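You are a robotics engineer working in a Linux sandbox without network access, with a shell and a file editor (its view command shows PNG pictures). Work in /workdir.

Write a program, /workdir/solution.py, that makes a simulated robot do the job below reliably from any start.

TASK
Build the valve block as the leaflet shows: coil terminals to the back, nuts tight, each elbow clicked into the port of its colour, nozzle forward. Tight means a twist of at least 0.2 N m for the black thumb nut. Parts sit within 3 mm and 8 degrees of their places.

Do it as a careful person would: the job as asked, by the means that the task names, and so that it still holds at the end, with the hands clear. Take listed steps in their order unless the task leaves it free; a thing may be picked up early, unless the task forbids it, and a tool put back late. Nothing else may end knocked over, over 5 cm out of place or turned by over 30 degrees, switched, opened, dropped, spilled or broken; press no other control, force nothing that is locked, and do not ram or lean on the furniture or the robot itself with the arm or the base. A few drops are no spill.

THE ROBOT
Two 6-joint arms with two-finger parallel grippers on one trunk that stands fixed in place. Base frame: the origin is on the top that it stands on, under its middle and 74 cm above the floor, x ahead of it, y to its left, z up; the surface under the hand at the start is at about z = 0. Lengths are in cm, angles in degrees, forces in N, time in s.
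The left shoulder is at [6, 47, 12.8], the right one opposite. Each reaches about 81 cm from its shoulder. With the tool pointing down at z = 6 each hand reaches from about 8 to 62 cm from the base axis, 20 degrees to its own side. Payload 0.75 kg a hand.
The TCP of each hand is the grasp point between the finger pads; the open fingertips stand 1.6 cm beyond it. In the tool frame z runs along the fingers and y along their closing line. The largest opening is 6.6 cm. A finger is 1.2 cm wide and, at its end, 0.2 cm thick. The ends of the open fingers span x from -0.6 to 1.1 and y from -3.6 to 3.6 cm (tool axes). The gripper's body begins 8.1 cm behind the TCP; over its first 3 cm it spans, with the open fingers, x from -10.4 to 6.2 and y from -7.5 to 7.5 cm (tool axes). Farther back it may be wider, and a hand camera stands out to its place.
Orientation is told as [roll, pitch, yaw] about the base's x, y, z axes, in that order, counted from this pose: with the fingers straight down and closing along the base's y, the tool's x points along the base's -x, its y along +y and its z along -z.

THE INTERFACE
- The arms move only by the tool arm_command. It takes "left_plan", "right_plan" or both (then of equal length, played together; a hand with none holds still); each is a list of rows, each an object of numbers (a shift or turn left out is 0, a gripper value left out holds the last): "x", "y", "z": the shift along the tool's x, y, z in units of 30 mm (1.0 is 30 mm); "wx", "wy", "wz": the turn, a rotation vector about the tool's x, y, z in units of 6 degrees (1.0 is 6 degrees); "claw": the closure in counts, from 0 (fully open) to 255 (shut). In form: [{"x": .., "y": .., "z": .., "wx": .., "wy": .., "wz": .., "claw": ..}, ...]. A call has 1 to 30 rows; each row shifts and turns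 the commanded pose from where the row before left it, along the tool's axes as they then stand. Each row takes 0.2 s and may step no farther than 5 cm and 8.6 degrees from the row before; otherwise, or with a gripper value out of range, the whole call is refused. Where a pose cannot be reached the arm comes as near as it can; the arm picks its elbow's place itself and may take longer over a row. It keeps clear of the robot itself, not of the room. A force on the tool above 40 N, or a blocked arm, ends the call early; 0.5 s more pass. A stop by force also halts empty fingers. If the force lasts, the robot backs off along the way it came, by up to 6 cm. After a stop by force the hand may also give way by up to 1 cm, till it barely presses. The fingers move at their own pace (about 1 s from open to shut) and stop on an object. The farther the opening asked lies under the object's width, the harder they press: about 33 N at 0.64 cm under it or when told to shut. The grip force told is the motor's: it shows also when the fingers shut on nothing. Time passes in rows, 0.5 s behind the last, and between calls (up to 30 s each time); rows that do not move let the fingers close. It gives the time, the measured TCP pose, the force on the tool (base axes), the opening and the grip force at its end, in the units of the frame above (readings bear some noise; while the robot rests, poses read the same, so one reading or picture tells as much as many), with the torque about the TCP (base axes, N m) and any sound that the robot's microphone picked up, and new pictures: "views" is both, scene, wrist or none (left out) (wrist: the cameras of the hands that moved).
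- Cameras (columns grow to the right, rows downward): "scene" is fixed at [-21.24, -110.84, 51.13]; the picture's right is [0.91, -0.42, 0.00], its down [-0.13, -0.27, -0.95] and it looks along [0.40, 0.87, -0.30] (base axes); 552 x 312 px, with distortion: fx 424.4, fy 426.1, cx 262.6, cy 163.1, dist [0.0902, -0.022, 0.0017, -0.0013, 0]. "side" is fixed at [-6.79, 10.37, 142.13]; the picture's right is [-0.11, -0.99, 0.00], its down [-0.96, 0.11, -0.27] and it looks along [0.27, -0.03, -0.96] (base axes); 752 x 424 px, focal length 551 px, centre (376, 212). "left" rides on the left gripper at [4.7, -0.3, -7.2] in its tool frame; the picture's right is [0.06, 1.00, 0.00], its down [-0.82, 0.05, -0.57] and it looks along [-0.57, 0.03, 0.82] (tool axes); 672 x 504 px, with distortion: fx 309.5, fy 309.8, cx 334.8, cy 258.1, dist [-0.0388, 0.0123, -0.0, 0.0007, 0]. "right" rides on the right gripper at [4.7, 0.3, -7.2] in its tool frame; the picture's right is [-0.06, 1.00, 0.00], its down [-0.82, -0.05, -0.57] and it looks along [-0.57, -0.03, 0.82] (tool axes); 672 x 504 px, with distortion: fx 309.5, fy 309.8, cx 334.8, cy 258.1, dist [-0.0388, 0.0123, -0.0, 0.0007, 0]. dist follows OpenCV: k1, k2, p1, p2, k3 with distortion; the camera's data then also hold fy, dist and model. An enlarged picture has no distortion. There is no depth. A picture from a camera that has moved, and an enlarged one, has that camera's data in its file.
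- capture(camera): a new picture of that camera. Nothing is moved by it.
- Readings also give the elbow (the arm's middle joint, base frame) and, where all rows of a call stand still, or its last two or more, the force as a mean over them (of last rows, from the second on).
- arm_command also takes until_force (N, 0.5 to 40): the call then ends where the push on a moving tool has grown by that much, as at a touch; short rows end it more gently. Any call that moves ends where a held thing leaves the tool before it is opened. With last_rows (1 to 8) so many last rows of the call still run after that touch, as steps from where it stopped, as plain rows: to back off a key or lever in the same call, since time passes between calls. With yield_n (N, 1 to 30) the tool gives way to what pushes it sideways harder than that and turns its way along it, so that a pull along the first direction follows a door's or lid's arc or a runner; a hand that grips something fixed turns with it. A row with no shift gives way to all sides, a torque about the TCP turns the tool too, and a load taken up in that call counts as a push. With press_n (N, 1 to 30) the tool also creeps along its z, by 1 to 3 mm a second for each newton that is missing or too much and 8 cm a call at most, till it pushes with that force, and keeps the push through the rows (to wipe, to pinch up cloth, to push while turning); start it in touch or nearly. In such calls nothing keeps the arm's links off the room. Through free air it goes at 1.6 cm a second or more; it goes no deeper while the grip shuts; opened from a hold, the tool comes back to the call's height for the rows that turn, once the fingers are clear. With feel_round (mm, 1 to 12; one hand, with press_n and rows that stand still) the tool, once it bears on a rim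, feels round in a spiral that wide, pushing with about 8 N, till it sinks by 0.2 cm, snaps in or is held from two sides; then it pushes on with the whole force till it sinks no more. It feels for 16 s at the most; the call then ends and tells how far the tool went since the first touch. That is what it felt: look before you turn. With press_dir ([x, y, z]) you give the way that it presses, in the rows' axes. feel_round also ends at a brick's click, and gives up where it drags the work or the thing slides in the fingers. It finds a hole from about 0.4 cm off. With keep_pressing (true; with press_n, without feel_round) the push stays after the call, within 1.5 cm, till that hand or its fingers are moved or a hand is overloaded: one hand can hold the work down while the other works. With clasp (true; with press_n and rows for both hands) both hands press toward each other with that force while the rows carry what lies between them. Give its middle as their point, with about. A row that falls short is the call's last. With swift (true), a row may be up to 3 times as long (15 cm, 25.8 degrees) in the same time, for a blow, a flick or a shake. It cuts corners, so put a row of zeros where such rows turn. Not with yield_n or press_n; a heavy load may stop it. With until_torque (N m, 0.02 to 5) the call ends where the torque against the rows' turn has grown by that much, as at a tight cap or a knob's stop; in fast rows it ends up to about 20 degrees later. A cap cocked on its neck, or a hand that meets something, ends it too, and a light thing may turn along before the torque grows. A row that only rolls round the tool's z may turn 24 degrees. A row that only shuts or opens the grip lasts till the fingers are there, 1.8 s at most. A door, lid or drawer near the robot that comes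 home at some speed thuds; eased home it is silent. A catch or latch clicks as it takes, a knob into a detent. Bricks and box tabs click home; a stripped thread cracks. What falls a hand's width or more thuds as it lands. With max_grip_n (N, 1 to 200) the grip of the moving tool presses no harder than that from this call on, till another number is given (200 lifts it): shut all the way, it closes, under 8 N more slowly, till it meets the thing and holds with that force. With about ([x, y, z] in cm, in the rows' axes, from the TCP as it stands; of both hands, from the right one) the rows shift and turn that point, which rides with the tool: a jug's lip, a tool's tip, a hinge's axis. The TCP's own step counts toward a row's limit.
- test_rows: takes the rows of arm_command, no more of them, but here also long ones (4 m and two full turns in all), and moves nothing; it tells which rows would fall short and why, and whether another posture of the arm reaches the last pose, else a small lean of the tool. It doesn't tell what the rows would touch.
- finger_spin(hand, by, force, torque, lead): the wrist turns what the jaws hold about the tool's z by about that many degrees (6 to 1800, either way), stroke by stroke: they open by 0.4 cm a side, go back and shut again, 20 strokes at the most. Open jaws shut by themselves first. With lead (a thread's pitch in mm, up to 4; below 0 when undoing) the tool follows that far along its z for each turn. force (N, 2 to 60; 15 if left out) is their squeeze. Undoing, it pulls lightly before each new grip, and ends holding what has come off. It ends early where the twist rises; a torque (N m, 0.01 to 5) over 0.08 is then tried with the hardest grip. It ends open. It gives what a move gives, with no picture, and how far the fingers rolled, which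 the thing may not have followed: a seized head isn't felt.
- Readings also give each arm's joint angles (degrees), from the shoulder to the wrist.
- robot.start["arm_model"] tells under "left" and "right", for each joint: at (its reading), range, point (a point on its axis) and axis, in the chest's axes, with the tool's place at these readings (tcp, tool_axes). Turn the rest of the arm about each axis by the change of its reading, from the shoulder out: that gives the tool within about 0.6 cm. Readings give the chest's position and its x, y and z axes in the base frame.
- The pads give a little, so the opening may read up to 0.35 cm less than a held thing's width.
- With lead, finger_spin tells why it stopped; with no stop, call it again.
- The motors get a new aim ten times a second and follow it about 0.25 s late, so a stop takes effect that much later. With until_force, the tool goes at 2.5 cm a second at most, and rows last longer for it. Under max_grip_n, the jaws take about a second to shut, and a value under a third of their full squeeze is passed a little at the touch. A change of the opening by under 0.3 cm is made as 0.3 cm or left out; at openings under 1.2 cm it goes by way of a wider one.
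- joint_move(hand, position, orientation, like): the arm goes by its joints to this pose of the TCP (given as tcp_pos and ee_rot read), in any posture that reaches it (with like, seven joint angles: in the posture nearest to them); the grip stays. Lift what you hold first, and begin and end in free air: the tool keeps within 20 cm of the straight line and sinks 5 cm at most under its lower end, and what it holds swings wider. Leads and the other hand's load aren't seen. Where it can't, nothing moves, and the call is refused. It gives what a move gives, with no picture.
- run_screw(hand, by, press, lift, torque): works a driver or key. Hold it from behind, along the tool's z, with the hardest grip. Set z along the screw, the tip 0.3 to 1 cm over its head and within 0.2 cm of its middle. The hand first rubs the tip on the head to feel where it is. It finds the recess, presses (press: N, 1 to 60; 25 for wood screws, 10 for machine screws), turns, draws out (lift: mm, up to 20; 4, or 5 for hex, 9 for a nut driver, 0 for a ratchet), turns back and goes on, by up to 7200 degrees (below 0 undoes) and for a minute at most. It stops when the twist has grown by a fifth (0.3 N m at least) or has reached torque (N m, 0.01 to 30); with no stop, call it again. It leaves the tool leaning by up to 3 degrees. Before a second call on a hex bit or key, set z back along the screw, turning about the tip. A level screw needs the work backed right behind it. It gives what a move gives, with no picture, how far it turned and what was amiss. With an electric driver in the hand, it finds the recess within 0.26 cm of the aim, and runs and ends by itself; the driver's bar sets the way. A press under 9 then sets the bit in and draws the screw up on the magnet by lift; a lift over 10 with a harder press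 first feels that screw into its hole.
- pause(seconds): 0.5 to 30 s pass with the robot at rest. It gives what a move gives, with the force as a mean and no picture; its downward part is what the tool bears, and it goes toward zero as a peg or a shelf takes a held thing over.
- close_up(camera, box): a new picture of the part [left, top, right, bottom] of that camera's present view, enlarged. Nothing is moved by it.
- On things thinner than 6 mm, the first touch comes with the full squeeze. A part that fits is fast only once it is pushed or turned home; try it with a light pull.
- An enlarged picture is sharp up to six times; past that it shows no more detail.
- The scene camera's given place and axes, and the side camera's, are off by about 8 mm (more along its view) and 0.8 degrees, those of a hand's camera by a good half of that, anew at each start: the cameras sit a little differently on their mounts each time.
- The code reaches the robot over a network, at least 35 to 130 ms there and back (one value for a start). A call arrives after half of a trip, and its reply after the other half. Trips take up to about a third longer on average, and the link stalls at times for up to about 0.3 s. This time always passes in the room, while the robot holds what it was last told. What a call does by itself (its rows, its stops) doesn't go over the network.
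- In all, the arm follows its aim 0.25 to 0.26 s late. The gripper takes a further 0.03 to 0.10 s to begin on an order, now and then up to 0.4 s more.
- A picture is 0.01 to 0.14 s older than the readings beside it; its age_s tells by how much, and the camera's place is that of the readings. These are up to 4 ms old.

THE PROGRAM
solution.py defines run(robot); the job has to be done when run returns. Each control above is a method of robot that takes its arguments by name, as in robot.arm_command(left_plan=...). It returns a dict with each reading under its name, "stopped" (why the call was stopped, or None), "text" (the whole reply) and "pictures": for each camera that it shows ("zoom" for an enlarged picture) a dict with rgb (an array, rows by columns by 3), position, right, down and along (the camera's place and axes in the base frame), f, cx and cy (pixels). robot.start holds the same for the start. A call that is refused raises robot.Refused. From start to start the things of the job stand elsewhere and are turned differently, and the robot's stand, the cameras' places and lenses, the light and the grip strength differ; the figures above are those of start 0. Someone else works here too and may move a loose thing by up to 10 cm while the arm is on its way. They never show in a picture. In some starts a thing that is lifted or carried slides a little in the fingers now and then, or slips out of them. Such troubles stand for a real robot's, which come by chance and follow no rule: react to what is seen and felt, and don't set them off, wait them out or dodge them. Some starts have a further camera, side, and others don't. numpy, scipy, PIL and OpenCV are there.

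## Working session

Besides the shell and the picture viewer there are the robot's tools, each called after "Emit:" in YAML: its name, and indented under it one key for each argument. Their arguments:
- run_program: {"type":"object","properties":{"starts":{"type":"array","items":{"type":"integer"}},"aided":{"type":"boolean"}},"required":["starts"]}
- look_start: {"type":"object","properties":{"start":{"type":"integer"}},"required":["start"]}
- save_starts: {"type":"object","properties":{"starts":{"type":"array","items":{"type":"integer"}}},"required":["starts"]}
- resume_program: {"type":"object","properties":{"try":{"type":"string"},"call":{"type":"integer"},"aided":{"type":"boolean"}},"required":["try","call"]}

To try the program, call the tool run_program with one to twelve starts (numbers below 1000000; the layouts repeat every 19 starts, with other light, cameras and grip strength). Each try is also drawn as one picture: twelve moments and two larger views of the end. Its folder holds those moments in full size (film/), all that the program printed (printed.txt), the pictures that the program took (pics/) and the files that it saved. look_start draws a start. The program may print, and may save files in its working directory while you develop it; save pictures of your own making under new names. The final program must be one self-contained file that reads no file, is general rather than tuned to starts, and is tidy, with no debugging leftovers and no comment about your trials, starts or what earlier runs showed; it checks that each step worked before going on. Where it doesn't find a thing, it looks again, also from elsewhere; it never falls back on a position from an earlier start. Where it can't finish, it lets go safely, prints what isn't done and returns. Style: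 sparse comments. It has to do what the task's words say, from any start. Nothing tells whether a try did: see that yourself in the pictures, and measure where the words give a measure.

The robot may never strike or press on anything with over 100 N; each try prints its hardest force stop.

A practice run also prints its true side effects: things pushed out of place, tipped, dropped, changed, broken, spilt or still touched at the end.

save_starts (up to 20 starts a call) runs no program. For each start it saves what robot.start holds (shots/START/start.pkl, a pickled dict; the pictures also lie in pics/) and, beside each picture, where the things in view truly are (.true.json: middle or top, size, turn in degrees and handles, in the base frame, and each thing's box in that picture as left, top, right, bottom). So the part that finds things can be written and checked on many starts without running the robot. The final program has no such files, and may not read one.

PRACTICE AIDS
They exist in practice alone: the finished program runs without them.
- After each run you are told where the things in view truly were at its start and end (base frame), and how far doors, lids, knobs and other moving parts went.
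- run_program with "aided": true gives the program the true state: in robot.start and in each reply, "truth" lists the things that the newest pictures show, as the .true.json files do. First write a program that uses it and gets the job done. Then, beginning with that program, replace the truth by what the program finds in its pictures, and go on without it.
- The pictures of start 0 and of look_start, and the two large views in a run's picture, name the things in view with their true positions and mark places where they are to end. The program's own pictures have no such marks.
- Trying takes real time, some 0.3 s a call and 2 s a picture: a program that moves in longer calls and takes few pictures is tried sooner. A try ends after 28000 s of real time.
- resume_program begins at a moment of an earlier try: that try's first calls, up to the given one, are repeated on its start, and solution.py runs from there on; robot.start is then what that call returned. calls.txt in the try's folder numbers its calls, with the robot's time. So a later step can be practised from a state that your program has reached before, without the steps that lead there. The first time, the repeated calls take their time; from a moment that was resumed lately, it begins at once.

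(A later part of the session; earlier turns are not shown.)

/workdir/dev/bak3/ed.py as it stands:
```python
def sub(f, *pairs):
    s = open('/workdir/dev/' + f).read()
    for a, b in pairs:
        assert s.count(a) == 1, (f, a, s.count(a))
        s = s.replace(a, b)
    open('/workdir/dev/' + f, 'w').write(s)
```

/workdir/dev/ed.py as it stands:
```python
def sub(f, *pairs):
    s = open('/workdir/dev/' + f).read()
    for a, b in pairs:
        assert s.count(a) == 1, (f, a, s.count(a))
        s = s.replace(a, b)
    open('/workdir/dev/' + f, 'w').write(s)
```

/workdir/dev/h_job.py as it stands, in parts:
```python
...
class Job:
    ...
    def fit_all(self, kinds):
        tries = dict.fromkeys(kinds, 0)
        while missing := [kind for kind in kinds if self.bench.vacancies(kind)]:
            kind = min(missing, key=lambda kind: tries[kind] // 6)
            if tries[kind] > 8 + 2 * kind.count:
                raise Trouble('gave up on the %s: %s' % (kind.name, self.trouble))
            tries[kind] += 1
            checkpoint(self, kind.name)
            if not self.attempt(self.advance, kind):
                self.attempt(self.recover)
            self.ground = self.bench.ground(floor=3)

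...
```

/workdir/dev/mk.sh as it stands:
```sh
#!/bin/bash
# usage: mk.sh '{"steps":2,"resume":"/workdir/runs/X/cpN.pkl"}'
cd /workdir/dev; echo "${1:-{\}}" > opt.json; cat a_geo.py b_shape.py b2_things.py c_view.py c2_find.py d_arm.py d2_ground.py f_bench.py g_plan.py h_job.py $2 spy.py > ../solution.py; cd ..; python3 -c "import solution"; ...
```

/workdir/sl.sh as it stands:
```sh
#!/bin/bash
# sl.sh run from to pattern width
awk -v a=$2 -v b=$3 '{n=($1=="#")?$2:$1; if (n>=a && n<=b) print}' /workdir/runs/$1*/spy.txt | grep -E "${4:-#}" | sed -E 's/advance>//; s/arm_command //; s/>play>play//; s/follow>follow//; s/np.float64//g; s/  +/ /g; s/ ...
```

Emit:
run_program:
  starts: [312,313,314,315,316,317,318,319,320,321,322,323]

```text
start 312: the program ran to its end; ended at 1461 s after 920 calls; force stops 0; side effects: none; picture: runs/071_start312/film.png
truly, at the start (base frame, cm): valve plunger middle [12.4, 23.7, 1.4], turned -88.0 degrees; valve coil middle [27.0, 12.6, 1.4], turned 178.0 degrees; valve plunger middle [14.6, 13.4, 1.4], turned 50.0 degrees; valve coil middle [24.0, 20.6, 1.4], turned -109.0 degrees; valve plunger middle [17.9, 24.8, 1.4], turned 51.0 degrees; valve coil middle [8.3, 15.5, 1.4], turned 151.0 degrees; valve plunger middle [35.9, 0.4, 1.4], turned 41.0 degrees; valve coil middle [19.8, 30.2, 1.4], turned 6.0 degrees; clamp bar middle [11.9, -0.7, 0.5], turned -102.0 degrees; red hose elbow middle [28.3, -23.6, 0.8], turned 141.0 degrees; yellow hose elbow middle [39.7, -34.5, 0.8], turned -81.0 degrees; green hose elbow middle [19.0, -4.9, 0.8], turned -54.0 degrees; blue hose elbow middle [34.1, -18.0, 0.8], turned -160.0 degrees; black thumb nut middle [23.4, -36.3, 0.8], turned -58.0 degrees; black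 thumb nut middle [-2.0, -28.5, 0.8], turned -147.0 degrees; air manifold middle [26.3, -5.0, 4.6], turned -90.0 degrees
truly, at the end (base frame, cm): valve plunger middle [26.9, -7.0, 4.4], turned -17.0 degrees; valve coil middle [27.2, -3.0, 4.4], turned -90.0 degrees; valve plunger middle [26.9, -3.0, 4.4], turned 56.0 degrees; valve coil middle [27.2, -11.0, 4.4], turned -90.0 degrees; valve plunger middle [26.9, 1.0, 4.4], turned 100.0 degrees; valve coil middle [27.2, -7.0, 4.4], turned -90.0 degrees; valve plunger middle [26.9, -11.0, 4.4], turned -105.0 degrees; valve coil middle [27.1, 1.0, 4.4], turned -90.0 degrees; clamp bar middle [26.9, -5.0, 6.2], turned -90.0 degrees; red hose elbow middle [22.8, 1.0, 3.3], turned -90.0 degrees; yellow hose elbow middle [22.8, -3.0, 3.3], turned -90.0 degrees; green hose elbow middle [22.8, -7.0, 3.3], turned -90.0 degrees; blue hose elbow middle [22.8, -11.0, 3.3], turned -90.0 degrees; black thumb nut middle [26.9, -14.6, 7.5], turned -50.0 degrees; black thumb nut middle [26.9, 4.6, 7.4], turned -23.0 degrees; air fitting middle [43.2, 47.2, 1.2], turned -94.0 degrees
Setback: the coil is not where it was.
The valve block is built.
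920 calls; 2 events: 246 coil is not where it was; 325 gone

start 313: the program ran to its end; ended at 1480 s after 890 calls; force stops 0; side effects: none; picture: runs/071_start313/film.png
truly, at the start (base frame, cm): valve coil middle [26.8, 10.9, 1.4], turned -29.0 degrees; valve plunger middle [9.1, 16.0, 1.4], turned 90.0 degrees; valve coil middle [36.4, 25.6, 1.4], turned 123.0 degrees; valve plunger middle [17.0, -7.6, 1.4], turned 126.0 degrees; valve coil middle [14.6, 17.4, 1.4], turned 71.0 degrees; valve plunger middle [6.1, -4.8, 1.4], turned 133.0 degrees; valve coil middle [23.4, 20.0, 1.4], turned 61.0 degrees; clamp bar middle [12.8, 0.6, 0.5], turned -88.0 degrees; red hose elbow middle [22.2, -47.1, 0.8], turned -86.0 degrees; yellow hose elbow middle [36.6, -16.1, 0.8], turned -39.0 degrees; green hose elbow middle [21.3, -22.1, 0.8], turned -21.0 degrees; blue hose elbow middle [48.5, -38.3, 0.8], turned 162.0 degrees; black thumb nut middle [20.8, -39.5, 0.8], turned 97.0 degrees; black thumb nut middle [6.5, -11.5, 0.8], turned -88.0 degrees; air manifold middle [26.3, -5.0, 4.6], turned -90.0 degrees; leaflet middle [51.2, -1.4, 13.3], turned -89.0 degrees
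truly, at the end (base frame, cm): valve coil middle [27.1, -3.0, 4.4], turned -90.0 degrees; valve coil middle [27.1, -7.0, 4.4], turned -90.0 degrees; valve coil middle [27.1, -11.0, 4.4], turned -90.0 degrees; valve coil middle [27.1, 1.0, 4.4], turned -91.0 degrees; clamp bar middle [26.8, -5.0, 6.2], turned -90.0 degrees; red hose elbow middle [22.8, 1.0, 3.3], turned -90.0 degrees; yellow hose elbow middle [22.8, -3.0, 3.3], turned -90.0 degrees; green hose elbow middle [22.8, -7.0, 3.3], turned -89.0 degrees; blue hose elbow middle [22.8, -11.0, 3.3], turned -90.0 degrees; black thumb nut middle [26.9, 4.6, 7.4], turned -169.0 degrees; black thumb nut middle [26.9, -14.6, 7.5], turned -50.0 degrees; air fitting middle [43.2, 47.2, 1.2], turned -94.0 degrees; parts bin middle [50.0, 50.0, 4.3], turned -92.0 degrees; air fitting middle [49.2, 53.2, 1.2], turned -95.0 degrees; air fitting middle [54.9, 46.6, 1.2], turned -91.0 degrees; hex bolt middle [51.0, -56.6, 0.9], turned -89.0 degrees
The valve block is built.
890 calls; 0 events:

start 314: the program ran to its end; ended at 1396 s after 843 calls; force stops 0; side effects: none; picture: runs/071_start314/film.png
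truly, at the start (base frame, cm): valve plunger middle [32.3, 33.2, 1.4], turned 101.0 degrees; valve coil middle [31.7, 15.4, 1.4], turned -104.0 degrees; valve plunger middle [12.2, 21.3, 1.4], turned 122.0 degrees; valve coil middle [26.5, 21.1, 1.4], turned -59.0 degrees; valve plunger middle [40.9, -4.7, 1.4], turned 154.0 degrees; valve coil middle [16.0, 14.4, 1.4], turned -80.0 degrees; valve plunger middle [26.1, 35.9, 1.4], turned -141.0 degrees; valve coil middle [5.5, 25.4, 1.4], turned -103.0 degrees; clamp bar middle [15.5, -0.4, 0.5], turned -68.0 degrees; red hose elbow middle [45.2, -19.7, 0.8], turned -100.0 degrees; yellow hose elbow middle [13.1, -15.9, 0.8], turned 1.0 degrees; green hose elbow middle [29.5, -27.0, 0.8], turned -73.0 degrees; blue hose elbow middle [47.0, -37.4, 0.8], turned -89.0 degrees; black thumb nut middle [29.8, -16.5, 0.8], turned -163.0 degrees; black thumb nut middle [14.2, -30.9, 0.8], turned 45.0 degrees; air manifold middle [31.4, 0.0, 4.6], turned -90.0 degrees
truly, at the end (base frame, cm): valve plunger middle [31.9, -2.0, 4.4], turned 104.0 degrees; valve coil middle [32.1, 6.0, 4.4], turned -90.0 degrees; valve plunger middle [31.9, 6.0, 4.4], turned 147.0 degrees; valve coil middle [32.2, 2.0, 4.4], turned -90.0 degrees; valve plunger middle [31.9, -6.0, 4.4], turned 11.0 degrees; valve coil middle [32.2, -6.0, 4.4], turned -90.0 degrees; valve plunger middle [31.9, 2.0, 4.4], turned -147.0 degrees; valve coil middle [32.2, -2.0, 4.4], turned -90.0 degrees; clamp bar middle [31.9, 0.1, 6.2], turned -90.0 degrees; red hose elbow middle [27.8, 6.0, 3.3], turned -90.0 degrees; yellow hose elbow middle [27.8, 2.0, 3.3], turned -90.0 degrees; green hose elbow middle [27.8, -2.0, 3.3], turned -90.0 degrees; blue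 hose elbow middle [27.8, -6.0, 3.3], turned -90.0 degrees; black thumb nut middle [31.9, -9.6, 7.5], turned 132.0 degrees; black thumb nut middle [31.9, 9.6, 7.4], turned 108.0 degrees; hex bolt middle [51.5, -51.7, 0.9], turned -89.0 degrees
The valve block is built.
843 calls; 0 events:

start 315: the program ran to its end; ended at 1309 s after 828 calls; force stops 0; side effects: none; picture: runs/071_start315/film.png
truly, at the start (base frame, cm): valve plunger middle [46.6, 35.0, 1.4], turned 166.0 degrees; valve coil middle [32.8, 16.5, 1.4], turned -161.0 degrees; valve plunger middle [23.9, 20.2, 1.4], turned -64.0 degrees; valve coil middle [32.2, 22.2, 1.4], turned -75.0 degrees; valve plunger middle [11.1, 15.8, 1.4], turned -144.0 degrees; valve coil middle [18.7, 17.0, 1.4], turned -76.0 degrees; valve plunger middle [17.4, 11.7, 1.4], turned 18.0 degrees; valve coil middle [22.9, 28.5, 1.4], turned -31.0 degrees; clamp bar middle [18.1, -6.4, 0.5], turned -86.0 degrees; red hose elbow middle [27.1, -29.5, 0.8], turned 86.0 degrees; yellow hose elbow middle [35.9, -47.6, 0.8], turned 169.0 degrees; blue hose elbow middle [31.5, -17.6, 0.8], turned 78.0 degrees; black thumb nut middle [47.3, -27.0, 0.8], turned -124.0 degrees; black thumb nut middle [20.2, -42.9, 0.8], turned -84.0 degrees; air manifold middle [31.4, 0.0, 4.6], turned -90.0 degrees; leaflet middle [48.3, 11.1, 13.3], turned -94.0 degrees
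truly, at the end (base frame, cm): valve plunger middle [31.9, -6.0, 4.4], turned 145.0 degrees; valve coil middle [32.2, -6.0, 4.4], turned -90.0 degrees; valve plunger middle [31.9, -2.0, 4.4], turned -54.0 degrees; valve coil middle [32.1, 6.0, 4.4], turned -90.0 degrees; valve plunger middle [31.9, 2.0, 4.4], turned -32.0 degrees; valve coil middle [32.1, 2.0, 4.4], turned -87.0 degrees; valve plunger middle [31.9, 6.0, 4.4], turned 55.0 degrees; valve coil middle [32.1, -2.0, 4.4], turned -91.0 degrees; clamp bar middle [31.9, 0.1, 6.2], turned -90.0 degrees; red hose elbow middle [27.8, 6.0, 3.3], turned -90.0 degrees; yellow hose elbow middle [27.8, 2.0, 3.3], turned -90.0 degrees; green hose elbow middle [27.8, -2.0, 3.3], turned -91.0 degrees; blue hose elbow middle [27.8, -6.0, 3.3], turned -90.0 degrees; black thumb nut middle [31.9, -9.6, 7.5], turned -127.0 degrees; black thumb nut middle [31.9, 9.6, 7.4], turned 19.0 degrees; hex bolt middle [51.5, -51.7, 0.9], turned -89.0 degrees
Setback: the green elbow is not where it was.
The valve block is built.
828 calls; 2 events: 655 green elbow is not where it was; 658 gone

start 316: the program ran to its end; ended at 1456 s after 914 calls; force stops 0; side effects: none; picture: runs/071_start316/film.png
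truly, at the start (base frame, cm): valve plunger middle [29.1, 14.9, 1.4], turned -174.0 degrees; valve coil middle [35.5, 22.7, 1.4], turned -91.0 degrees; valve plunger middle [42.1, 38.4, 1.4], turned -35.0 degrees; valve coil middle [36.4, 28.0, 1.4], turned -83.0 degrees; valve plunger middle [26.1, -1.2, 1.4], turned -63.0 degrees; valve coil middle [19.9, 18.1, 1.4], turned -13.0 degrees; valve plunger middle [19.8, 22.3, 1.4], turned -57.0 degrees; valve coil middle [29.4, 31.1, 1.4], turned -64.0 degrees; clamp bar middle [49.7, 5.1, 0.5], turned 88.0 degrees; red hose elbow middle [60.9, -20.1, 0.8], turned 148.0 degrees; yellow hose elbow middle [53.2, -18.0, 0.8], turned -28.0 degrees; green hose elbow middle [54.7, -31.6, 0.8], turned -46.0 degrees; blue hose elbow middle [60.9, -30.6, 0.8], turned 100.0 degrees; black thumb nut middle [28.6, -15.9, 0.8], turned 71.0 degrees; black thumb nut middle [35.1, -20.3, 0.8], turned -163.0 degrees; air manifold middle [41.4, 0.0, 4.6], turned -90.0 degrees
truly, at the end (base frame, cm): valve coil middle [42.2, -2.0, 4.4], turned -89.0 degrees; valve coil middle [42.2, 6.0, 4.4], turned -90.0 degrees; valve coil middle [42.2, 2.0, 4.4], turned -90.0 degrees; valve coil middle [42.2, -6.0, 4.4], turned -90.0 degrees; clamp bar middle [41.9, 0.1, 6.2], turned -90.0 degrees; red hose elbow middle [37.8, 6.0, 3.3], turned -90.0 degrees; yellow hose elbow middle [37.8, 2.0, 3.3], turned -90.0 degrees; green hose elbow middle [37.8, -2.0, 3.3], turned -90.0 degrees; blue hose elbow middle [37.8, -6.0, 3.3], turned -90.0 degrees; black thumb nut middle [41.9, -9.6, 7.5], turned 39.0 degrees; black thumb nut middle [41.9, 9.6, 7.4], turned 23.0 degrees
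Setback: the fingers did not get the bar.
The valve block is built.
914 calls; 1 events: 347 fingers did not get bar

start 317: the program ran to its end; ended at 1637 s after 951 calls; force stops 0; side effects: none; picture: runs/071_start317/film.png
truly, at the start (base frame, cm): valve plunger middle [33.6, 23.0, 1.4], turned -9.0 degrees; valve coil middle [50.4, 6.9, 1.4], turned 153.0 degrees; valve plunger middle [35.6, 30.2, 1.4], turned -109.0 degrees; valve coil middle [20.8, 29.8, 1.4], turned -65.0 degrees; valve plunger middle [28.4, 17.8, 1.4], turned 58.0 degrees; valve coil middle [22.1, 19.1, 1.4], turned -130.0 degrees; valve plunger middle [26.9, 9.4, 1.4], turned 103.0 degrees; valve coil middle [28.8, 37.9, 1.4], turned -91.0 degrees; clamp bar middle [32.1, 0.9, 0.5], turned -96.0 degrees; red hose elbow middle [32.0, -33.7, 0.8], turned 83.0 degrees; yellow hose elbow middle [58.5, -39.9, 0.8], turned -7.0 degrees; green hose elbow middle [48.0, -38.2, 0.8], turned -28.0 degrees; blue hose elbow middle [24.4, -15.8, 0.8], turned 7.0 degrees; black thumb nut middle [30.4, -22.8, 0.8], turned 110.0 degrees; black thumb nut middle [50.4, -5.5, 0.8], turned -9.0 degrees; air manifold middle [41.4, 0.0, 4.6], turned -90.0 degrees
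truly, at the end (base frame, cm): valve coil middle [42.2, 6.0, 4.4], turned -90.0 degrees; valve coil middle [42.2, -6.0, 4.4], turned -90.0 degrees; valve coil middle [42.2, -2.0, 4.4], turned -90.0 degrees; valve coil middle [42.2, 2.0, 4.4], turned -90.0 degrees; clamp bar middle [41.9, 0.1, 6.2], turned -90.0 degrees; red hose elbow middle [37.8, 6.0, 3.3], turned -90.0 degrees; yellow hose elbow middle [37.8, 2.0, 3.3], turned -90.0 degrees; green hose elbow middle [37.8, -2.0, 3.3], turned -90.0 degrees; blue hose elbow middle [37.8, -6.0, 3.3], turned -90.0 degrees; black thumb nut middle [41.9, -9.6, 7.5], turned 93.0 degrees; black thumb nut middle [41.9, 9.6, 7.4], turned 103.0 degrees
Setback: the coil slipped out of the fingers.
Setback: the coil slipped out of the fingers.
The valve block is built.
951 calls; 3 events: 329 coil slipped out of fingers; 352 coil slipped out of fingers; 694 STUCK

start 318: the program ran to its end; ended at 1441 s after 898 calls; force stops 0; side effects: none; picture: runs/071_start318/film.png
truly, at the start (base frame, cm): valve plunger middle [26.2, 22.5, 1.4], turned -178.0 degrees; valve coil middle [10.0, 11.8, 1.4], turned -68.0 degrees; valve plunger middle [30.3, 22.4, 1.4], turned 43.0 degrees; valve coil middle [42.7, 31.9, 1.4], turned -177.0 degrees; valve plunger middle [27.6, 17.0, 1.4], turned 37.0 degrees; valve coil middle [23.2, 13.3, 1.4], turned -11.0 degrees; valve plunger middle [31.7, 18.9, 1.4], turned 16.0 degrees; valve coil middle [4.6, 18.2, 1.4], turned -130.0 degrees; clamp bar middle [17.6, -2.0, 0.5], turned -112.0 degrees; red hose elbow middle [36.5, -17.8, 1.3], turned 86.0 degrees; yellow hose elbow middle [43.7, -26.9, 0.8], turned -167.0 degrees; green hose elbow middle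 [37.2, -41.8, 0.8], turned 21.0 degrees; blue hose elbow middle [50.2, -39.0, 0.8], turned -165.0 degrees; black thumb nut middle [25.0, -23.4, 0.8], turned 137.0 degrees; black thumb nut middle [19.6, -33.9, 0.8], turned -146.0 degrees; air manifold middle [31.4, 0.0, 4.6], turned -90.0 degrees
truly, at the end (base frame, cm): valve coil middle [32.2, -6.0, 4.4], turned -90.0 degrees; valve coil middle [32.2, -2.0, 4.4], turned -92.0 degrees; valve coil middle [32.2, 2.0, 4.4], turned -90.0 degrees; valve coil middle [32.2, 5.9, 4.4], turned -91.0 degrees; clamp bar middle [31.9, -0.1, 6.2], turned -90.0 degrees; red hose elbow middle [27.8, 6.0, 3.3], turned -90.0 degrees; yellow hose elbow middle [27.8, 2.0, 3.3], turned -90.0 degrees; green hose elbow middle [27.8, -2.0, 3.3], turned -90.0 degrees; blue hose elbow middle [27.8, -6.0, 3.3], turned -89.0 degrees; black thumb nut middle [31.9, -9.6, 7.5], turned 87.0 degrees; black thumb nut middle [31.9, 9.6, 7.4], turned -160.0 degrees; air fitting middle [48.2, 52.2, 1.2], turned -94.0 degrees; hex bolt middle [51.5, -51.7, 0.9], turned -89.0 degrees; hex bolt middle [56.1, -51.5, 0.9], turned -89.0 degrees; parts bin middle [55.0, -55.0, 4.3], turned -88.0 degrees; parts bin middle [55.0, 55.0, 4.3], turned -92.0 degrees
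The valve block is built.
898 calls; 1 events: 201 gone

start 319: the program ran to its end; ended at 1529 s after 915 calls; force stops 0; side effects: none; picture: runs/071_start319/film.png
truly, at the start (base frame, cm): valve plunger middle [17.6, 27.1, 1.4], turned -7.0 degrees; valve coil middle [35.4, 9.6, 1.4], turned 160.0 degrees; valve plunger middle [27.6, 33.4, 1.4], turned 138.0 degrees; valve coil middle [35.5, 15.4, 1.4], turned 8.0 degrees; valve plunger middle [28.0, 44.8, 1.4], turned 132.0 degrees; valve coil middle [28.4, 20.8, 1.4], turned 4.0 degrees; valve plunger middle [4.8, 10.0, 1.4], turned -45.0 degrees; valve coil middle [26.4, 28.2, 1.4], turned 143.0 degrees; clamp bar middle [12.0, 10.3, 0.5], turned -92.0 degrees; red hose elbow middle [36.6, -20.4, 0.8], turned 35.0 degrees; yellow hose elbow middle [34.2, -3.7, 0.8], turned -54.0 degrees; green hose elbow middle [35.1, -10.9, 0.8], turned 96.0 degrees; blue hose elbow middle [38.1, -29.8, 0.8], turned -120.0 degrees; black thumb nut middle [9.9, -6.8, 0.8], turned 139.0 degrees; black thumb nut middle [19.7, -12.4, 0.8], turned 163.0 degrees; leaflet middle [50.6, 5.2, 13.3], turned -91.0 degrees
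truly, at the end (base frame, cm): valve plunger middle [26.9, 11.0, 4.4], turned 32.0 degrees; valve coil middle [27.1, 3.0, 4.4], turned -90.0 degrees; valve plunger middle [26.9, 7.0, 4.4], turned 147.0 degrees; valve coil middle [27.1, 11.0, 4.4], turned -90.0 degrees; valve plunger middle [26.9, -1.0, 4.4], turned 101.0 degrees; valve coil middle [27.1, -1.0, 4.4], turned -90.0 degrees; valve plunger middle [26.9, 3.1, 4.4], turned -11.0 degrees; valve coil middle [27.1, 7.0, 4.4], turned -90.0 degrees; clamp bar middle [26.9, 5.0, 6.2], turned -90.0 degrees; red hose elbow middle [22.8, 11.0, 3.3], turned -90.0 degrees; yellow hose elbow middle [22.8, 7.0, 3.3], turned -90.0 degrees; green hose elbow middle [22.8, 3.0, 3.3], turned -90.0 degrees; blue hose elbow middle [22.8, -1.0, 3.3], turned -90.0 degrees; black thumb nut middle [26.9, 14.6, 7.4], turned -70.0 degrees; black thumb nut middle [26.9, -4.6, 7.5], turned 140.0 degrees; hex bolt middle [46.5, -46.7, 0.9], turned -89.0 degrees
Setback: the nut is not where it was.
The valve block is built.
915 calls; 2 events: 396 nut is not where it was; 402 gone

start 320: the program ran to its end; ended at 1291 s after 803 calls; force stops 0; side effects: none; picture: runs/071_start320/film.png
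truly, at the start (base frame, cm): valve plunger middle [37.0, 40.2, 1.4], turned -171.0 degrees; valve coil middle [46.0, 17.4, 1.4], turned -151.0 degrees; valve plunger middle [44.6, 1.7, 1.4], turned 127.0 degrees; valve coil middle [47.4, 33.7, 1.4], turned -107.0 degrees; valve plunger middle [39.9, 36.0, 1.4], turned -128.0 degrees; valve coil middle [26.6, 31.0, 1.4], turned 82.0 degrees; valve plunger middle [28.1, 23.6, 1.4], turned -89.0 degrees; valve coil middle [28.0, 41.3, 1.4], turned 174.0 degrees; clamp bar middle [24.4, 4.2, 0.5], turned -113.0 degrees; red hose elbow middle [54.5, -32.9, 0.8], turned -141.0 degrees; yellow hose elbow middle [35.1, -12.3, 0.8], turned 112.0 degrees; green hose elbow middle [41.7, -29.1, 2.2], turned -90.0 degrees; blue hose elbow middle [41.7, -20.3, 2.2], turned -90.0 degrees; black thumb nut middle [28.7, -17.3, 0.8], turned 112.0 degrees; black thumb nut middle [21.6, -29.4, 0.8], turned 15.0 degrees; air manifold middle [36.4, 5.0, 4.6], turned -90.0 degrees
truly, at the end (base frame, cm): valve plunger middle [36.9, 3.0, 4.4], turned -163.0 degrees; valve coil middle [37.1, 6.9, 4.4], turned -90.0 degrees; valve plunger middle [36.9, -1.1, 4.4], turned 144.0 degrees; valve coil middle [37.1, -1.1, 4.4], turned -90.0 degrees; valve plunger middle [36.9, 6.9, 4.4], turned -116.0 degrees; valve coil middle [37.1, 3.0, 4.4], turned -91.0 degrees; valve plunger middle [36.9, 11.0, 4.4], turned -57.0 degrees; valve coil middle [37.2, 10.9, 4.4], turned -90.0 degrees; clamp bar middle [36.8, 5.0, 6.2], turned -90.0 degrees; red hose elbow middle [32.8, 11.0, 3.3], turned -90.0 degrees; yellow hose elbow middle [32.8, 7.0, 3.3], turned -90.0 degrees; green hose elbow middle [32.8, 3.0, 3.3], turned -90.0 degrees; blue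 hose elbow middle [32.8, -1.0, 3.3], turned -90.0 degrees; black thumb nut middle [36.9, 14.6, 7.4], turned 26.0 degrees; black thumb nut middle [36.9, -4.6, 7.5], turned -5.0 degrees; hex bolt middle [56.5, -46.7, 0.9], turned -89.0 degrees
The valve block is built.
803 calls; 0 events:

start 321: the program ran to its end; ended at 1526 s after 936 calls; force stops 0; side effects: none; picture: runs/071_start321/film.png
truly, at the start (base frame, cm): valve plunger middle [22.1, 24.0, 1.4], turned -155.0 degrees; valve coil middle [17.7, 19.5, 1.4], turned 103.0 degrees; valve plunger middle [25.3, 21.6, 1.4], turned -151.0 degrees; valve coil middle [21.2, 31.4, 1.4], turned -85.0 degrees; valve plunger middle [9.1, 31.1, 1.4], turned 173.0 degrees; valve coil middle [4.7, 19.2, 1.4], turned -149.0 degrees; valve plunger middle [51.3, 38.0, 1.4], turned -59.0 degrees; valve coil middle [20.3, 37.2, 1.4], turned -28.0 degrees; clamp bar middle [0.0, -15.6, 0.5], turned -34.0 degrees; red hose elbow middle [27.0, -14.8, 0.8], turned 168.0 degrees; yellow hose elbow middle [46.7, -19.9, 0.8], turned -81.0 degrees; green hose elbow middle [25.2, -28.5, 0.8], turned -123.0 degrees; blue hose elbow middle [31.7, -20.3, 2.2], turned -90.0 degrees; black thumb nut middle [26.1, -22.3, 0.8], turned -52.0 degrees; black thumb nut middle [21.1, -41.5, 0.8], turned -174.0 degrees; leaflet middle [48.0, 8.5, 13.3], turned -84.0 degrees
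truly, at the end (base frame, cm): valve plunger middle [26.9, 11.1, 4.4], turned -124.0 degrees; valve coil middle [27.2, 11.0, 4.4], turned -90.0 degrees; valve plunger middle [26.9, 7.0, 4.4], turned -126.0 degrees; valve coil middle [27.2, 3.0, 4.4], turned -90.0 degrees; valve plunger middle [26.9, 3.0, 4.4], turned -163.0 degrees; valve coil middle [27.2, -1.0, 4.4], turned -92.0 degrees; valve coil middle [27.1, 7.0, 4.4], turned -88.0 degrees; clamp bar middle [26.9, 5.1, 6.2], turned -90.0 degrees; red hose elbow middle [22.8, 11.0, 3.3], turned -90.0 degrees; yellow hose elbow middle [22.8, 7.0, 3.3], turned -90.0 degrees; green hose elbow middle [22.8, 3.0, 3.3], turned -90.0 degrees; blue hose elbow middle [22.8, -1.0, 3.3], turned -90.0 degrees; black thumb nut middle [26.9, -4.6, 7.5], turned -90.0 degrees; black thumb nut middle [26.9, 14.6, 7.4], turned -163.0 degrees; hex bolt middle [46.5, -46.7, 0.9], turned -89.0 degrees; parts bin middle [50.0, -50.0, 4.3], turned -88.0 degrees
Setback: the coil slipped out of the fingers.
Setback: the coil slipped out of the fingers.
Setback: the coil slipped out of the fingers.
The valve block is built.
936 calls; 3 events: 219 coil slipped out of fingers; 338 coil slipped out of fingers; 362 coil slipped out of fingers

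start 322: the program ran to its end; ended at 1414 s after 889 calls; force stops 0; side effects: none; picture: runs/071_start322/film.png
truly, at the start (base frame, cm): valve plunger middle [10.5, 20.3, 1.4], turned -61.0 degrees; valve coil middle [19.5, 21.9, 1.4], turned 44.0 degrees; valve plunger middle [28.7, 11.3, 1.4], turned 133.0 degrees; valve coil middle [39.7, 27.6, 1.4], turned -136.0 degrees; valve plunger middle [23.5, 35.2, 1.4], turned 153.0 degrees; valve coil middle [4.5, 12.2, 1.4], turned -140.0 degrees; valve plunger middle [29.5, -6.3, 1.4], turned -28.0 degrees; valve coil middle [12.2, 31.6, 1.4], turned -138.0 degrees; clamp bar middle [8.0, -5.1, 0.5], turned -87.0 degrees; red hose elbow middle [26.2, -17.4, 1.3], turned 163.0 degrees; yellow hose elbow middle [29.4, -11.8, 0.8], turned 5.0 degrees; green hose elbow middle [35.8, -26.0, 0.8], turned 5.0 degrees; blue hose elbow middle [20.9, -24.2, 0.8], turned -69.0 degrees; black thumb nut middle [13.7, -0.8, 0.8], turned 53.0 degrees; black thumb nut middle [12.2, -28.9, 0.8], turned 102.0 degrees; leaflet middle [44.5, 1.2, 13.3], turned -89.0 degrees
truly, at the end (base frame, cm): valve plunger middle [21.9, 2.0, 4.4], turned -72.0 degrees; valve coil middle [22.1, 2.0, 4.4], turned -89.0 degrees; valve plunger middle [21.9, -2.0, 4.4], turned -101.0 degrees; valve coil middle [22.2, 6.0, 4.4], turned -89.0 degrees; valve plunger middle [21.9, 6.0, 4.4], turned 146.0 degrees; valve coil middle [22.1, -6.0, 4.4], turned -91.0 degrees; valve plunger middle [21.9, -6.0, 4.4], turned -146.0 degrees; valve coil middle [22.1, -2.0, 4.4], turned -90.0 degrees; clamp bar middle [21.8, 0.0, 6.2], turned -90.0 degrees; red hose elbow middle [17.8, 6.0, 3.3], turned -90.0 degrees;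 yellow hose elbow middle [17.8, 2.0, 3.3], turned -90.0 degrees; green hose elbow middle [17.8, -2.0, 3.3], turned -90.0 degrees; blue hose elbow middle [17.8, -6.0, 3.3], turned -90.0 degrees; black thumb nut middle [21.9, -9.6, 7.5], turned 86.0 degrees; black thumb nut middle [21.9, 9.6, 7.4], turned -175.0 degrees; hex bolt middle [41.5, -51.7, 0.9], turned -89.0 degrees
The valve block is built.
889 calls; 0 events:

start 323: the program ran to its end; ended at 1545 s after 933 calls; force stops 0; side effects: none; picture: runs/071_start323/film.png
truly, at the start (base frame, cm): valve plunger middle [29.2, 14.9, 1.4], turned 38.0 degrees; valve coil middle [49.2, -6.2, 1.4], turned -152.0 degrees; valve plunger middle [48.5, 14.1, 1.4], turned -91.0 degrees; valve coil middle [55.4, 30.0, 1.4], turned 125.0 degrees; valve plunger middle [29.8, 37.2, 1.4], turned -23.0 degrees; valve coil middle [35.8, 22.6, 1.4], turned -157.0 degrees; valve plunger middle [17.1, 24.6, 1.4], turned 27.0 degrees; valve coil middle [38.7, 38.6, 1.4], turned -12.0 degrees; clamp bar middle [30.1, -8.4, 0.5], turned -101.0 degrees; red hose elbow middle [62.5, -23.8, 0.8], turned 105.0 degrees; yellow hose elbow middle [57.6, -23.6, 0.8], turned 4.0 degrees; green hose elbow middle [49.3, -12.8, 0.8], turned -136.0 degrees; blue hose elbow middle [53.6, -31.9, 0.8], turned -179.0 degrees; black thumb nut middle [49.4, 7.1, 0.8], turned -166.0 degrees; black thumb nut middle [40.1, -23.9, 0.8], turned -166.0 degrees; air manifold middle [41.4, 0.0, 4.6], turned -90.0 degrees
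truly, at the end (base frame, cm): valve coil middle [42.1, -2.1, 4.4], turned -90.0 degrees; valve coil middle [42.1, -6.0, 4.4], turned -90.0 degrees; valve plunger middle [41.9, 2.0, 4.4], turned -18.0 degrees; valve coil middle [42.1, 5.9, 4.4], turned -90.0 degrees; valve coil middle [42.1, 2.0, 4.4], turned -90.0 degrees; clamp bar middle [41.9, 0.0, 6.2], turned -90.0 degrees; red hose elbow middle [37.8, 6.0, 3.3], turned -90.0 degrees; yellow hose elbow middle [37.8, 2.0, 3.3], turned -89.0 degrees; green hose elbow middle [37.8, -2.0, 3.3], turned -90.0 degrees; blue hose elbow middle [37.8, -6.0, 3.3], turned -90.0 degrees; black thumb nut middle [41.9, 9.6, 7.4], turned -177.0 degrees; black thumb nut middle [41.9, -9.6, 7.5], turned -173.0 degrees
Setback: the yellow elbow is not where it was.
The valve block is built.
933 calls; 2 events: 685 yellow elbow is not where it was; 688 gone
```

```bash
cd /workdir; for r in "071_start317 315 400" "071_start321 205 260" "071_start321 320 420"; do echo == $r; ./sl.sh $r '# [0-9]+ (pick|grip|in hand|slid|put|TROU|inspect|stray|left|gone)|stopped' 210; done; ./sl.sh 071_start316 330 362 '.' 210; ./sl.sh 071_start317 672 715 '#' 300
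```

```text
== 071_start317 315 400
 # 316 pick right cost 1.09 tilt 5.0 width 2.8 4.6 True True
 # 325 gripped [ 0.11 0.12 0.03 -0.26 0.26 0.18] 2.77 2.8 [-1.9 -4.1 1.8]
 # 327 in hand 0.61 [ 0.06 0.01 0.01 0.17 0.18 0.2 -0. ]
329 511.9 build>fit_all>attempt>put>travel> {'right_plan': 27} [25.15, -5.78, 11.52] [3.3, 4.1, 89.1] [0.0, 1.5, -1.9] 0.0 stopped in row 4 (right hand): the held thing left the tool
 # 329 TROUBLE the coil slipped out of the fingers
 # 341 inspect coil [25.94 -5.84 1.4 ] 0.68/0.94/0.7 0.64/0.85/0.2 0.63/0.86/0.2 0.62/0.85/0.2 0.51/0.19/0.5 0.51/0.20/0.3 0.50/0.19/0.2 0.48/0.20/0.2 [ 0.06 0.03 0. -0.58 -0.01 1.46 -0. ]
 # 343 pick right cost 2.33 tilt 19.42 width 2.8 4.6 True True
 # 348 gripped [-0.15 0.07 -0.08 -0.16 -0.44 -0.4 ] 2.77 2.8 [-1.8 -2.9 0.3]
 # 350 in hand 0.67 [-0.06 0.01 -0.03 -0.1 -0.25 0.38 -0. ]
352 539.4 build>fit_all>attempt>put>travel> {'right_plan': 28} [25.93, -6.09, 12.5] [2.9, -21.5, 88.4] [1.1, 1.0, 0.6] 0.0 stopped in row 6 (right hand): the held thing left the tool
 # 352 TROUBLE the coil slipped out of the fingers
 # 364 inspect coil [22.12 -7.66 1.4 ] 0.78/0.47/0.4 0.76/0.46/0.4 0.73/0.30/0.2 0.73/0.30/0.1 0.73/0.32/0.2 0.73/0.37/0.2 0.73/0.39/0.2 0.73/0.31/0.2 0.67/0.09/0.4 [ 0.11 -0.04 -0. -0.04 -0.17 -0.58 0. ]
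 # 366 pick right cost 26.43 tilt 0.18 width 3.3 5.1 True True
 # 370 gripped [ 0.11 -0.1 0.1 0.06 0.27 -0.45] 3.24 3.3 [-1.3 -0.2 3.7]
 # 372 in hand 0.54 [-0.04 0.01 -0.1 -0.73 1.99 -0.56 -0.01]
 # 374 put stop [ 17.52 -16.66 1.4 ] 0.0 5.2
 # 375 in hand 0.55 [ 0.04 0.01 -0.01 0.17 -1.87 0.19 -0. ]
 # 379 left coil 0.35 [-0.03 -0.29] [-0.05 0. 0.14 2.09 1.54 0.27 -0. ] [0.35]
 # 382 left coil 0.51 [-0.05 -0.21] [-0.03 0.04 0. -0.24 0.1 0.19 -0. ] [0.51]
 # 385 pick right cost 12.85 tilt 40.0 width 3.3 5.1 True True
 # 389 gripped [-0.08 -0.03 -0.06 -0.17 0.06 0.06] 3.24 3.3 [ 0. -0.5 5.2]
 # 391 in hand 0.55 [-0.07 0.01 -0.06 0.32 -0.21 -0.07 -0. ]
 # 394 put final [41.92 -6.03 3.4 ] 2.3 0.0
 # 395 in hand 0.52 [ 0. -0. -0. 0.06 -0.07 0.22 0. ]
== 071_start321 205 260
 # 207 inspect coil [17.68 19.45 1.4 ] 0.76/0.04/0.2 0.70/0.04/0.2 0.70/0.05/0.2 0.69/0.04/0.2 0.57/0.05/0.2 [ 0.07 -0.06 0.02 0.02 0.01 -0.18 -0.01]
 # 211 inspect coil [21.12 31.48 1.4 ] 0.73/0.80/0.7 0.65/0.71/0.2 0.65/0.72/0.2 0.64/0.70/0.2 0.58/0.24/0.5 [ 0.11 -0.14 0.01 0.09 -0.19 5.05 -0.01]
 # 213 pick left cost 1.07 tilt 0.21 width 2.8 4.2 True True
 # 218 gripped [-0.01 0.02 -0.1 0.31 -0.63 0. ] 2.77 2.8 [ 1.3 -0.6 0.2]
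219 327.6 build>fit_all>attempt>lift>move> {'left_plan': 4, 'until_force': 20} [21.4, 31.97, 6.39] [1.8, -1.7, 3.7] [-0.2, -0.3, -1.7] 0.0 stopped in row 4 (left hand): the held thing left the tool
 # 219 TROUBLE the coil slipped out of the fingers
 # 228 inspect coil [22. 24.14 1.4 ] 0.79/0.71/0.8 0.71/0.68/0.2 0.71/0.70/0.2 0.70/0.70/0.2 0.60/0.26/0.5 0.58/0.17/0.2 0.58/0.21/0.2 0.58/0.22/0.2 0.29/0.22/0.2 [ 0.06 -0.09 0.01 -0.18 -0.19 -3.07 -0. ]
 # 231 pick left cost 1.4 tilt 5.14 width 2.8 4.6 True True
 # 237 gripped [-0.17 0.04 -0.02 0.14 -0.16 0.5 ] 2.74 2.8 [-0.6 -1.4 5. ]
 # 239 in hand 0.61 [-0.18 0. -0.08 0.02 -1.38 -0.4 -0. ]
 # 242 put final [26.88 11.01 3.4 ] 2.3 0.0
 # 243 in hand 0.57 [-0.03 -0. -0.01 0.1 0.99 -0.06 -0. ]
 # 255 left coil 0.58 [-0. -0.25] [ 0.01 0.03 -0. 0.1 -0.11 -0.25 0. ] [0.58 0.57]
 # 259 inspect coil [20.34 37.19 1.4 ] 0.76/0.85/0.8 0.71/0.80/0.2 0.69/0.75/0.2 0.68/0.77/0.2 0.60/0.21/0.5 0.58/0.23/0.5 0.57/0.16/0.2 0.57/0.22/0.2 0.29/0.25/0.2 [ 0.04 -0.01 0.01 -0.13 -0.12 1.69 -0. ]
== 071_start321 320 420
 # 322 left coil 0.48 [-0.02 -0.28] [-0.01 -0.01 -0.02 -0.09 0.12 -0.28 0. ] [0.48 0.11]
 # 326 inspect coil [21.06 31.81 1.4 ] 0.74/0.81/0.8 0.70/0.73/0.2 0.68/0.73/0.2 0.66/0.72/0.2 0.58/0.22/0.5 0.57/0.23/0.2 0.56/0.18/0.2 0.54/0.22/0.2 0.29/0.14/0.2 [-0.02 -0.12 0.01 -0.75 0.75 5.89 -0. ]
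 # 328 pick left cost 1.12 tilt 5.83 width 2.8 4.6 True True
 # 334 gripped [ 0.04 -0.08 0.03 0.16 0.01 -0.11] 2.74 2.8 [0. 1.1 4.4]
 # 336 in hand 0.59 [ 0. 0. -0.07 -0.15 -1.83 -0.39 -0. ]
338 523.4 build>fit_all>attempt>put>travel> {'left_plan': 21} [21.65, 31.88, 12.62] [2.2, 5.3, 5.1] [0.7, -0.4, 0.5] 0.0 stopped in row 6 (left hand): the held thing left the tool
 # 338 TROUBLE the coil slipped out of the fingers
 # 350 inspect coil [20.4 34.8 1.4] 0.81/0.22/0.2 0.78/0.39/0.4 0.77/0.22/0.2 0.77/0.39/0.2 0.75/0.37/0.2 0.75/0.43/0.2 0.74/0.33/0.2 0.74/0.34/0.2 0.68/0.11/0.3 [ 0.24 -0.02 0.01 -0.39 0.3 6.02 -0. ]
 # 354 pick left cost 28.54 tilt 9.63 width 3.3 5.1 True True
 # 358 gripped [-0.12 -0.07 -0.08 0.05 0.13 0.27] 3.23 3.3 [ 0.4 -2.3 4.6]
 # 360 slid? 0.47 0.47 [-0.05 -0. -0.1 -0.21 -0.56 -0.34]
 # 360 in hand 0.47 [-0.05 -0. -0.1 -0.21 -0.56 -0.34 -0. ]
362 562.1 build>fit_all>attempt>put>travel> {'left_plan': 16} [21.23, 32.82, 8.48] [0.1, 12.5, -94.0] [0.7, -0.6, 0.0] 0.0 stopped in row 6 (left hand): the held thing left the tool
 # 362 TROUBLE the coil slipped out of the fingers
 # 371 inspect coil [20.39 34.8 1.4 ] 0.72/0.81/0.7 0.64/0.70/0.2 0.63/0.73/0.2 0.63/0.73/0.2 0.56/0.25/0.5 0.56/0.18/0.2 0.54/0.19/0.2 0.53/0.26/0.2 0.27/0.26/0.2 [-0. 0.1 0.01 0.09 -0.1 -5.3 -0. ]
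 # 373 pick left cost 1.41 tilt 9.88 width 2.8 4.6 True True
 # 377 gripped [ 0.04 0.01 0.05 0.06 -0.09 -0.15] 2.74 2.8 [-0.7 0.5 4.4]
 # 379 in hand 0.57 [-0.07 0.01 -0.12 0.09 -0.4 -0.36 -0.01]
 # 381 put final [26.9 3.01 3.4 ] 2.3 0.0
 # 382 in hand 0.54 [-0. -0. -0.03 -0.04 -0.05 0.05 -0. ]
 # 398 left coil 0.57 [-0.03 -0.29] [-0. -0.01 -0.03 0.08 0.07 -0.29 0. ] [0.57 0.55]
 # 404 inspect bar [ -0.02 -15.6 0.45] 0.86/0.92/0.0 0.17/0.05/0.0 0.15/0.06/0.0 0.13/0.04/0.0 [ 0.03 0.02 0.05 -0.09 -0.17 -1.19 -0. ]
 # 406 pick right cost 16.41 tilt 19.81 width 2.2 3.2 False False
 # 415 gripped [-0.01 0.07 -0.19 -0.28 0.31 0.22] 2.17 2.2 [ 0.7 -4. 5.9]
330 None build>fit_all>attempt>next_part>inspect>view>travel>route test_rows {'left_plan': 9} every row is in reach
331 457.5 build>fit_all>attempt>next_part>inspect>view>travel> {'left_plan': 22} [49.03, 9.76, 8.32] [-15.2, 29.0, 56.4] [0.7, -0.9, 1.8] 6.6 
332 None build>fit_all>attempt>next_part>inspect>view>look>look capture {'camera': 'left'} 
333 None build>fit_all>attempt>next_part>inspect>look>look close_up {'camera': 'left'} 
 # 333 inspect bar [49.6 4.94 0.45] 0.85/0.78/0.0 0.79/0.78/0.0 0.19/0.09/0.0 0.17/0.10/0.0 0.14/0.10/0.0 [-0.06 0.14 -0.01 -0.09 -0.48 1.23 0. ]
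334 None build>fit_all>attempt>pick>travel>route test_rows {'left_plan': 10} every row is in reach
335 470.1 build>fit_all>attempt>pick>travel> {'left_plan': 30} [48.25, 9.39, 15.75] [-1.9, -9.1, -64.0] [-9.2, 7.2, -2.4] 3.2 
336 474.1 build>fit_all>attempt>pick>travel> {'left_plan': 17} [49.43, 8.3, 4.94] [6.6, -3.7, -95.3] [-0.3, 0.8, 1.2] 3.2 
 # 336 pick left cost 18.73 tilt 8.22 width 2.2 3.2 True False
337 None build>fit_all>attempt>pick>look>look capture {'camera': 'left'} 
 # 337 hover 0.79 [ 0.06 -0.02 -0.03 0.2 -0.57 0.11 0. ]
338 475.6 build>fit_all>attempt>pick>move> {'left_plan': 4} [49.38, 8.26, 3.21] [6.9, -3.2, -95.2] [1.3, -0.3, 3.0] 3.2 
339 476.6 build>fit_all>attempt>pick>settle {'left_plan': 2} [49.41, 8.32, 3.18] [6.8, -3.1, -95.3] [4.5, -4.2, -0.4] 3.2 
340 477.6 build>fit_all>attempt>pick>settle {'left_plan': 2} [49.56, 8.45, 3.23] [7.1, -2.8, -94.7] [2.9, -2.8, -1.8] 3.2 
341 479.1 build>fit_all>attempt>pick>move> {'left_plan': 5} [49.78, 8.08, 2.02] [6.5, -3.7, -95.4] [-5.6, 5.3, 2.4] 3.2 
342 480.1 build>fit_all>attempt>pick>settle {'left_plan': 2} [49.81, 8.1, 2.02] [6.6, -3.6, -95.2] [-5.3, 4.6, 7.6] 3.2 
343 481.0 build>fit_all>attempt>pick>settle {'left_plan': 2} [49.91, 8.18, 2.07] [7.0, -3.3, -95.0] [-0.5, -0.9, 11.7] 3.2 
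344 482.3 build>fit_all>attempt>pick>push {'left_plan': 3} [50.2, 7.96, 2.23] [8.0, -3.8, -95.0] [4.7, -5.0, 4.2] 3.2 
345 483.4 build>fit_all>attempt>pick>grip {'left_plan': 1} [50.3, 7.84, 2.49] [8.5, -4.2, -95.0] [1.0, -1.3, -0.3] 0.0 
 # 345 gripped [-0.39 0.49 -0.47 -1.36 -0.42 -0.1 ] 0.0 2.2 [ 1. -1.3 -0.3]
346 484.6 build>fit_all>attempt>pick>grip {'left_plan': 1} [50.28, 7.87, 2.49] [8.5, -4.1, -95.0] [-0.8, 1.1, -0.5] 3.2 
347 485.9 build>fit_all>attempt>pick>move> {'left_plan': 4} [49.67, 8.41, 3.97] [7.7, -3.3, -95.0] [1.3, 0.2, -1.8] 3.2 
 # 347 TROUBLE the fingers did not get the bar
 # 347 === checkpoint bar
348 None build>fit_all>attempt>next_part>inspect>view>travel>route test_rows {'left_plan': 9} every row is in reach
349 489.8 build>fit_all>attempt>next_part>inspect>view>travel> {'left_plan': 16} [47.47, 5.51, 10.16] [13.9, 16.7, -122.6] [-0.7, 2.0, 0.3] 6.6 
350 None build>fit_all>attempt>next_part>inspect>view>look>look capture {'camera': 'left'} 
351 None build>fit_all>attempt>next_part>inspect>look>look close_up {'camera': 'left'} 
 # 351 inspect bar [51.2 5.12 0.45] 0.87/0.84/0.0 0.77/0.84/0.0 0.19/0.12/0.0 0.18/0.10/0.0 0.14/0.14/0.0 [ 0.08 -0.31 0.04 0.17 -0.23 0.09 -0. ]
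352 None build>fit_all>attempt>pick>travel>route test_rows {'left_plan': 10} every row is in reach
353 502.7 build>fit_all>attempt>pick>travel> {'left_plan': 30} [49.75, 7.4, 10.75] [0.0, -14.9, 13.2] [-2.7, 2.3, -0.7] 3.2 
354 507.8 build>fit_all>attempt>pick>travel> {'left_plan': 23} [51.03, 8.39, 4.86] [-11.6, -1.8, 84.8] [-3.2, 2.2, -0.1] 3.2 
 # 354 pick left cost 22.51 tilt 12.22 width 2.2 3.2 True False
355 None build>fit_all>attempt>pick>look>look capture {'camera': 'left'} 
 # 355 hover 0.78 [ 0. 0.05 -0.05 -0.37 -0.4 -0.12 0. ]
356 509.4 build>fit_all>attempt>pick>move> {'left_plan': 4} [51.11, 8.4, 2.74] [-12.0, -1.7, 84.1] [0.9, -1.3, 0.2] 3.2 
357 510.4 build>fit_all>attempt>pick>settle {'left_plan': 2} [51.49, 8.52, 2.57] [-12.9, -1.9, 83.8] [2.3, -2.0, 1.0] 3.2 
358 511.3 build>fit_all>attempt>pick>settle {'left_plan': 2} [51.25, 8.55, 2.53] [-12.2, -1.9, 83.8] [-0.4, -0.1, -0.4] 3.2 
359 512.3 build>fit_all>attempt>pick>settle {'left_plan': 2} [51.37, 8.36, 2.56] [-12.6, -1.5, 83.5] [3.9, -3.6, 0.5] 3.2 
360 513.7 build>fit_all>attempt>pick>move> {'left_plan': 4} [51.52, 8.62, 1.9] [-11.7, -1.5, 83.8] [-7.3, 7.9, 0.7] 3.2 
361 514.6 build>fit_all>attempt>pick>settle {'left_plan': 2} [51.56, 8.63, 1.89] [-11.5, -1.1, 84.0] [-5.5, 4.2, 8.4] 3.27 
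362 515.6 build>fit_all>attempt>pick>settle {'left_plan': 2} [51.84, 8.11, 1.99] [-13.2, -0.7, 83.6] [0.6, -1.3, 2.3] 3.2 
 # 672 in hand 0.97 [ 0.05 0.01 -0.01 0.1 0.32 -0.03 -0. ]
 # 674 put final [38.6 5.96 3. ] 1.4 0.0
 # 675 in hand 0.74 [ 0.02 -0. -0.02 -0.02 0.29 0.07 -0. ]
 # 676 target 0.96 214 [ 0.19 0.19 0.08 -0.09 -0.06 -0.02 -0. ]
 # 694 STUCK 0: -0.4 0.0 0.22 -1.1 F2; 0: -0.4 -0.1 0.34 -1.1 F1; 0: -0.4 -0.1 -0.28 -1.2 F3; 0: -0.4 0.0 -0.19 -1.3 F9; 1: -0.2 0.2 -0.15 -1.4 F9; 2: -0.5 0.3 -0.09 -1.6 F9; 3: -0.4 0.4 -0.12 -1.7 F11; 4: -0.2 0.4 -0.22 -1.7 F10; 5: -0.2 0.2 0.16 -1.8 F13; 6: -0.3 0.1 0.32 -1.8 F6;
 # 697 in hand 0.77 [-0.01 -0. -0.01 0.59 0.41 -0.1 0. ]
 # 699 in hand 0.62 [ 0.01 0. -0.01 -0.11 0.7 0.1 -0. ]
 # 700 target 0.95 213 [ 0.03 -0. 0.02 -0.06 -0.04 0.14 -0. ]
 # 710 INSERTED 0: -0.2 -0.2 0.17 -2.5 F-0; 0: -0.0 0.3 -0.32 -2.4 F4; 0: 0.3 0.3 -0.31 -2.6 F6; 1: 0.7 1.0 -0.16 -2.4 F10; 2: 0.6 0.5 -0.04 -12.5 F9; 0.15
 # 711 push 14 [-2.8 -6.1 8.6] [38.47 5.95 5.31]
 # 712 push 20 [ 5.9 9.2 17.3] [38.47 5.94 5.28]
 # 713 push 25 [-0.5 -0.3 21.9] [38.47 5.94 5.17]
```

```bash
cd /workdir/dev; cat > /tmp/e.py <<'EOF'
from ed import sub
sub('h_job.py', ("tries[kind] > 8 + 2 * kind.count", "tries[kind] > 12 + 3 * kind.count"))
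EOF
PYTHONPATH=. python3 /tmp/e.py; ./mk.sh '{}'
```

```text
(no output)
```

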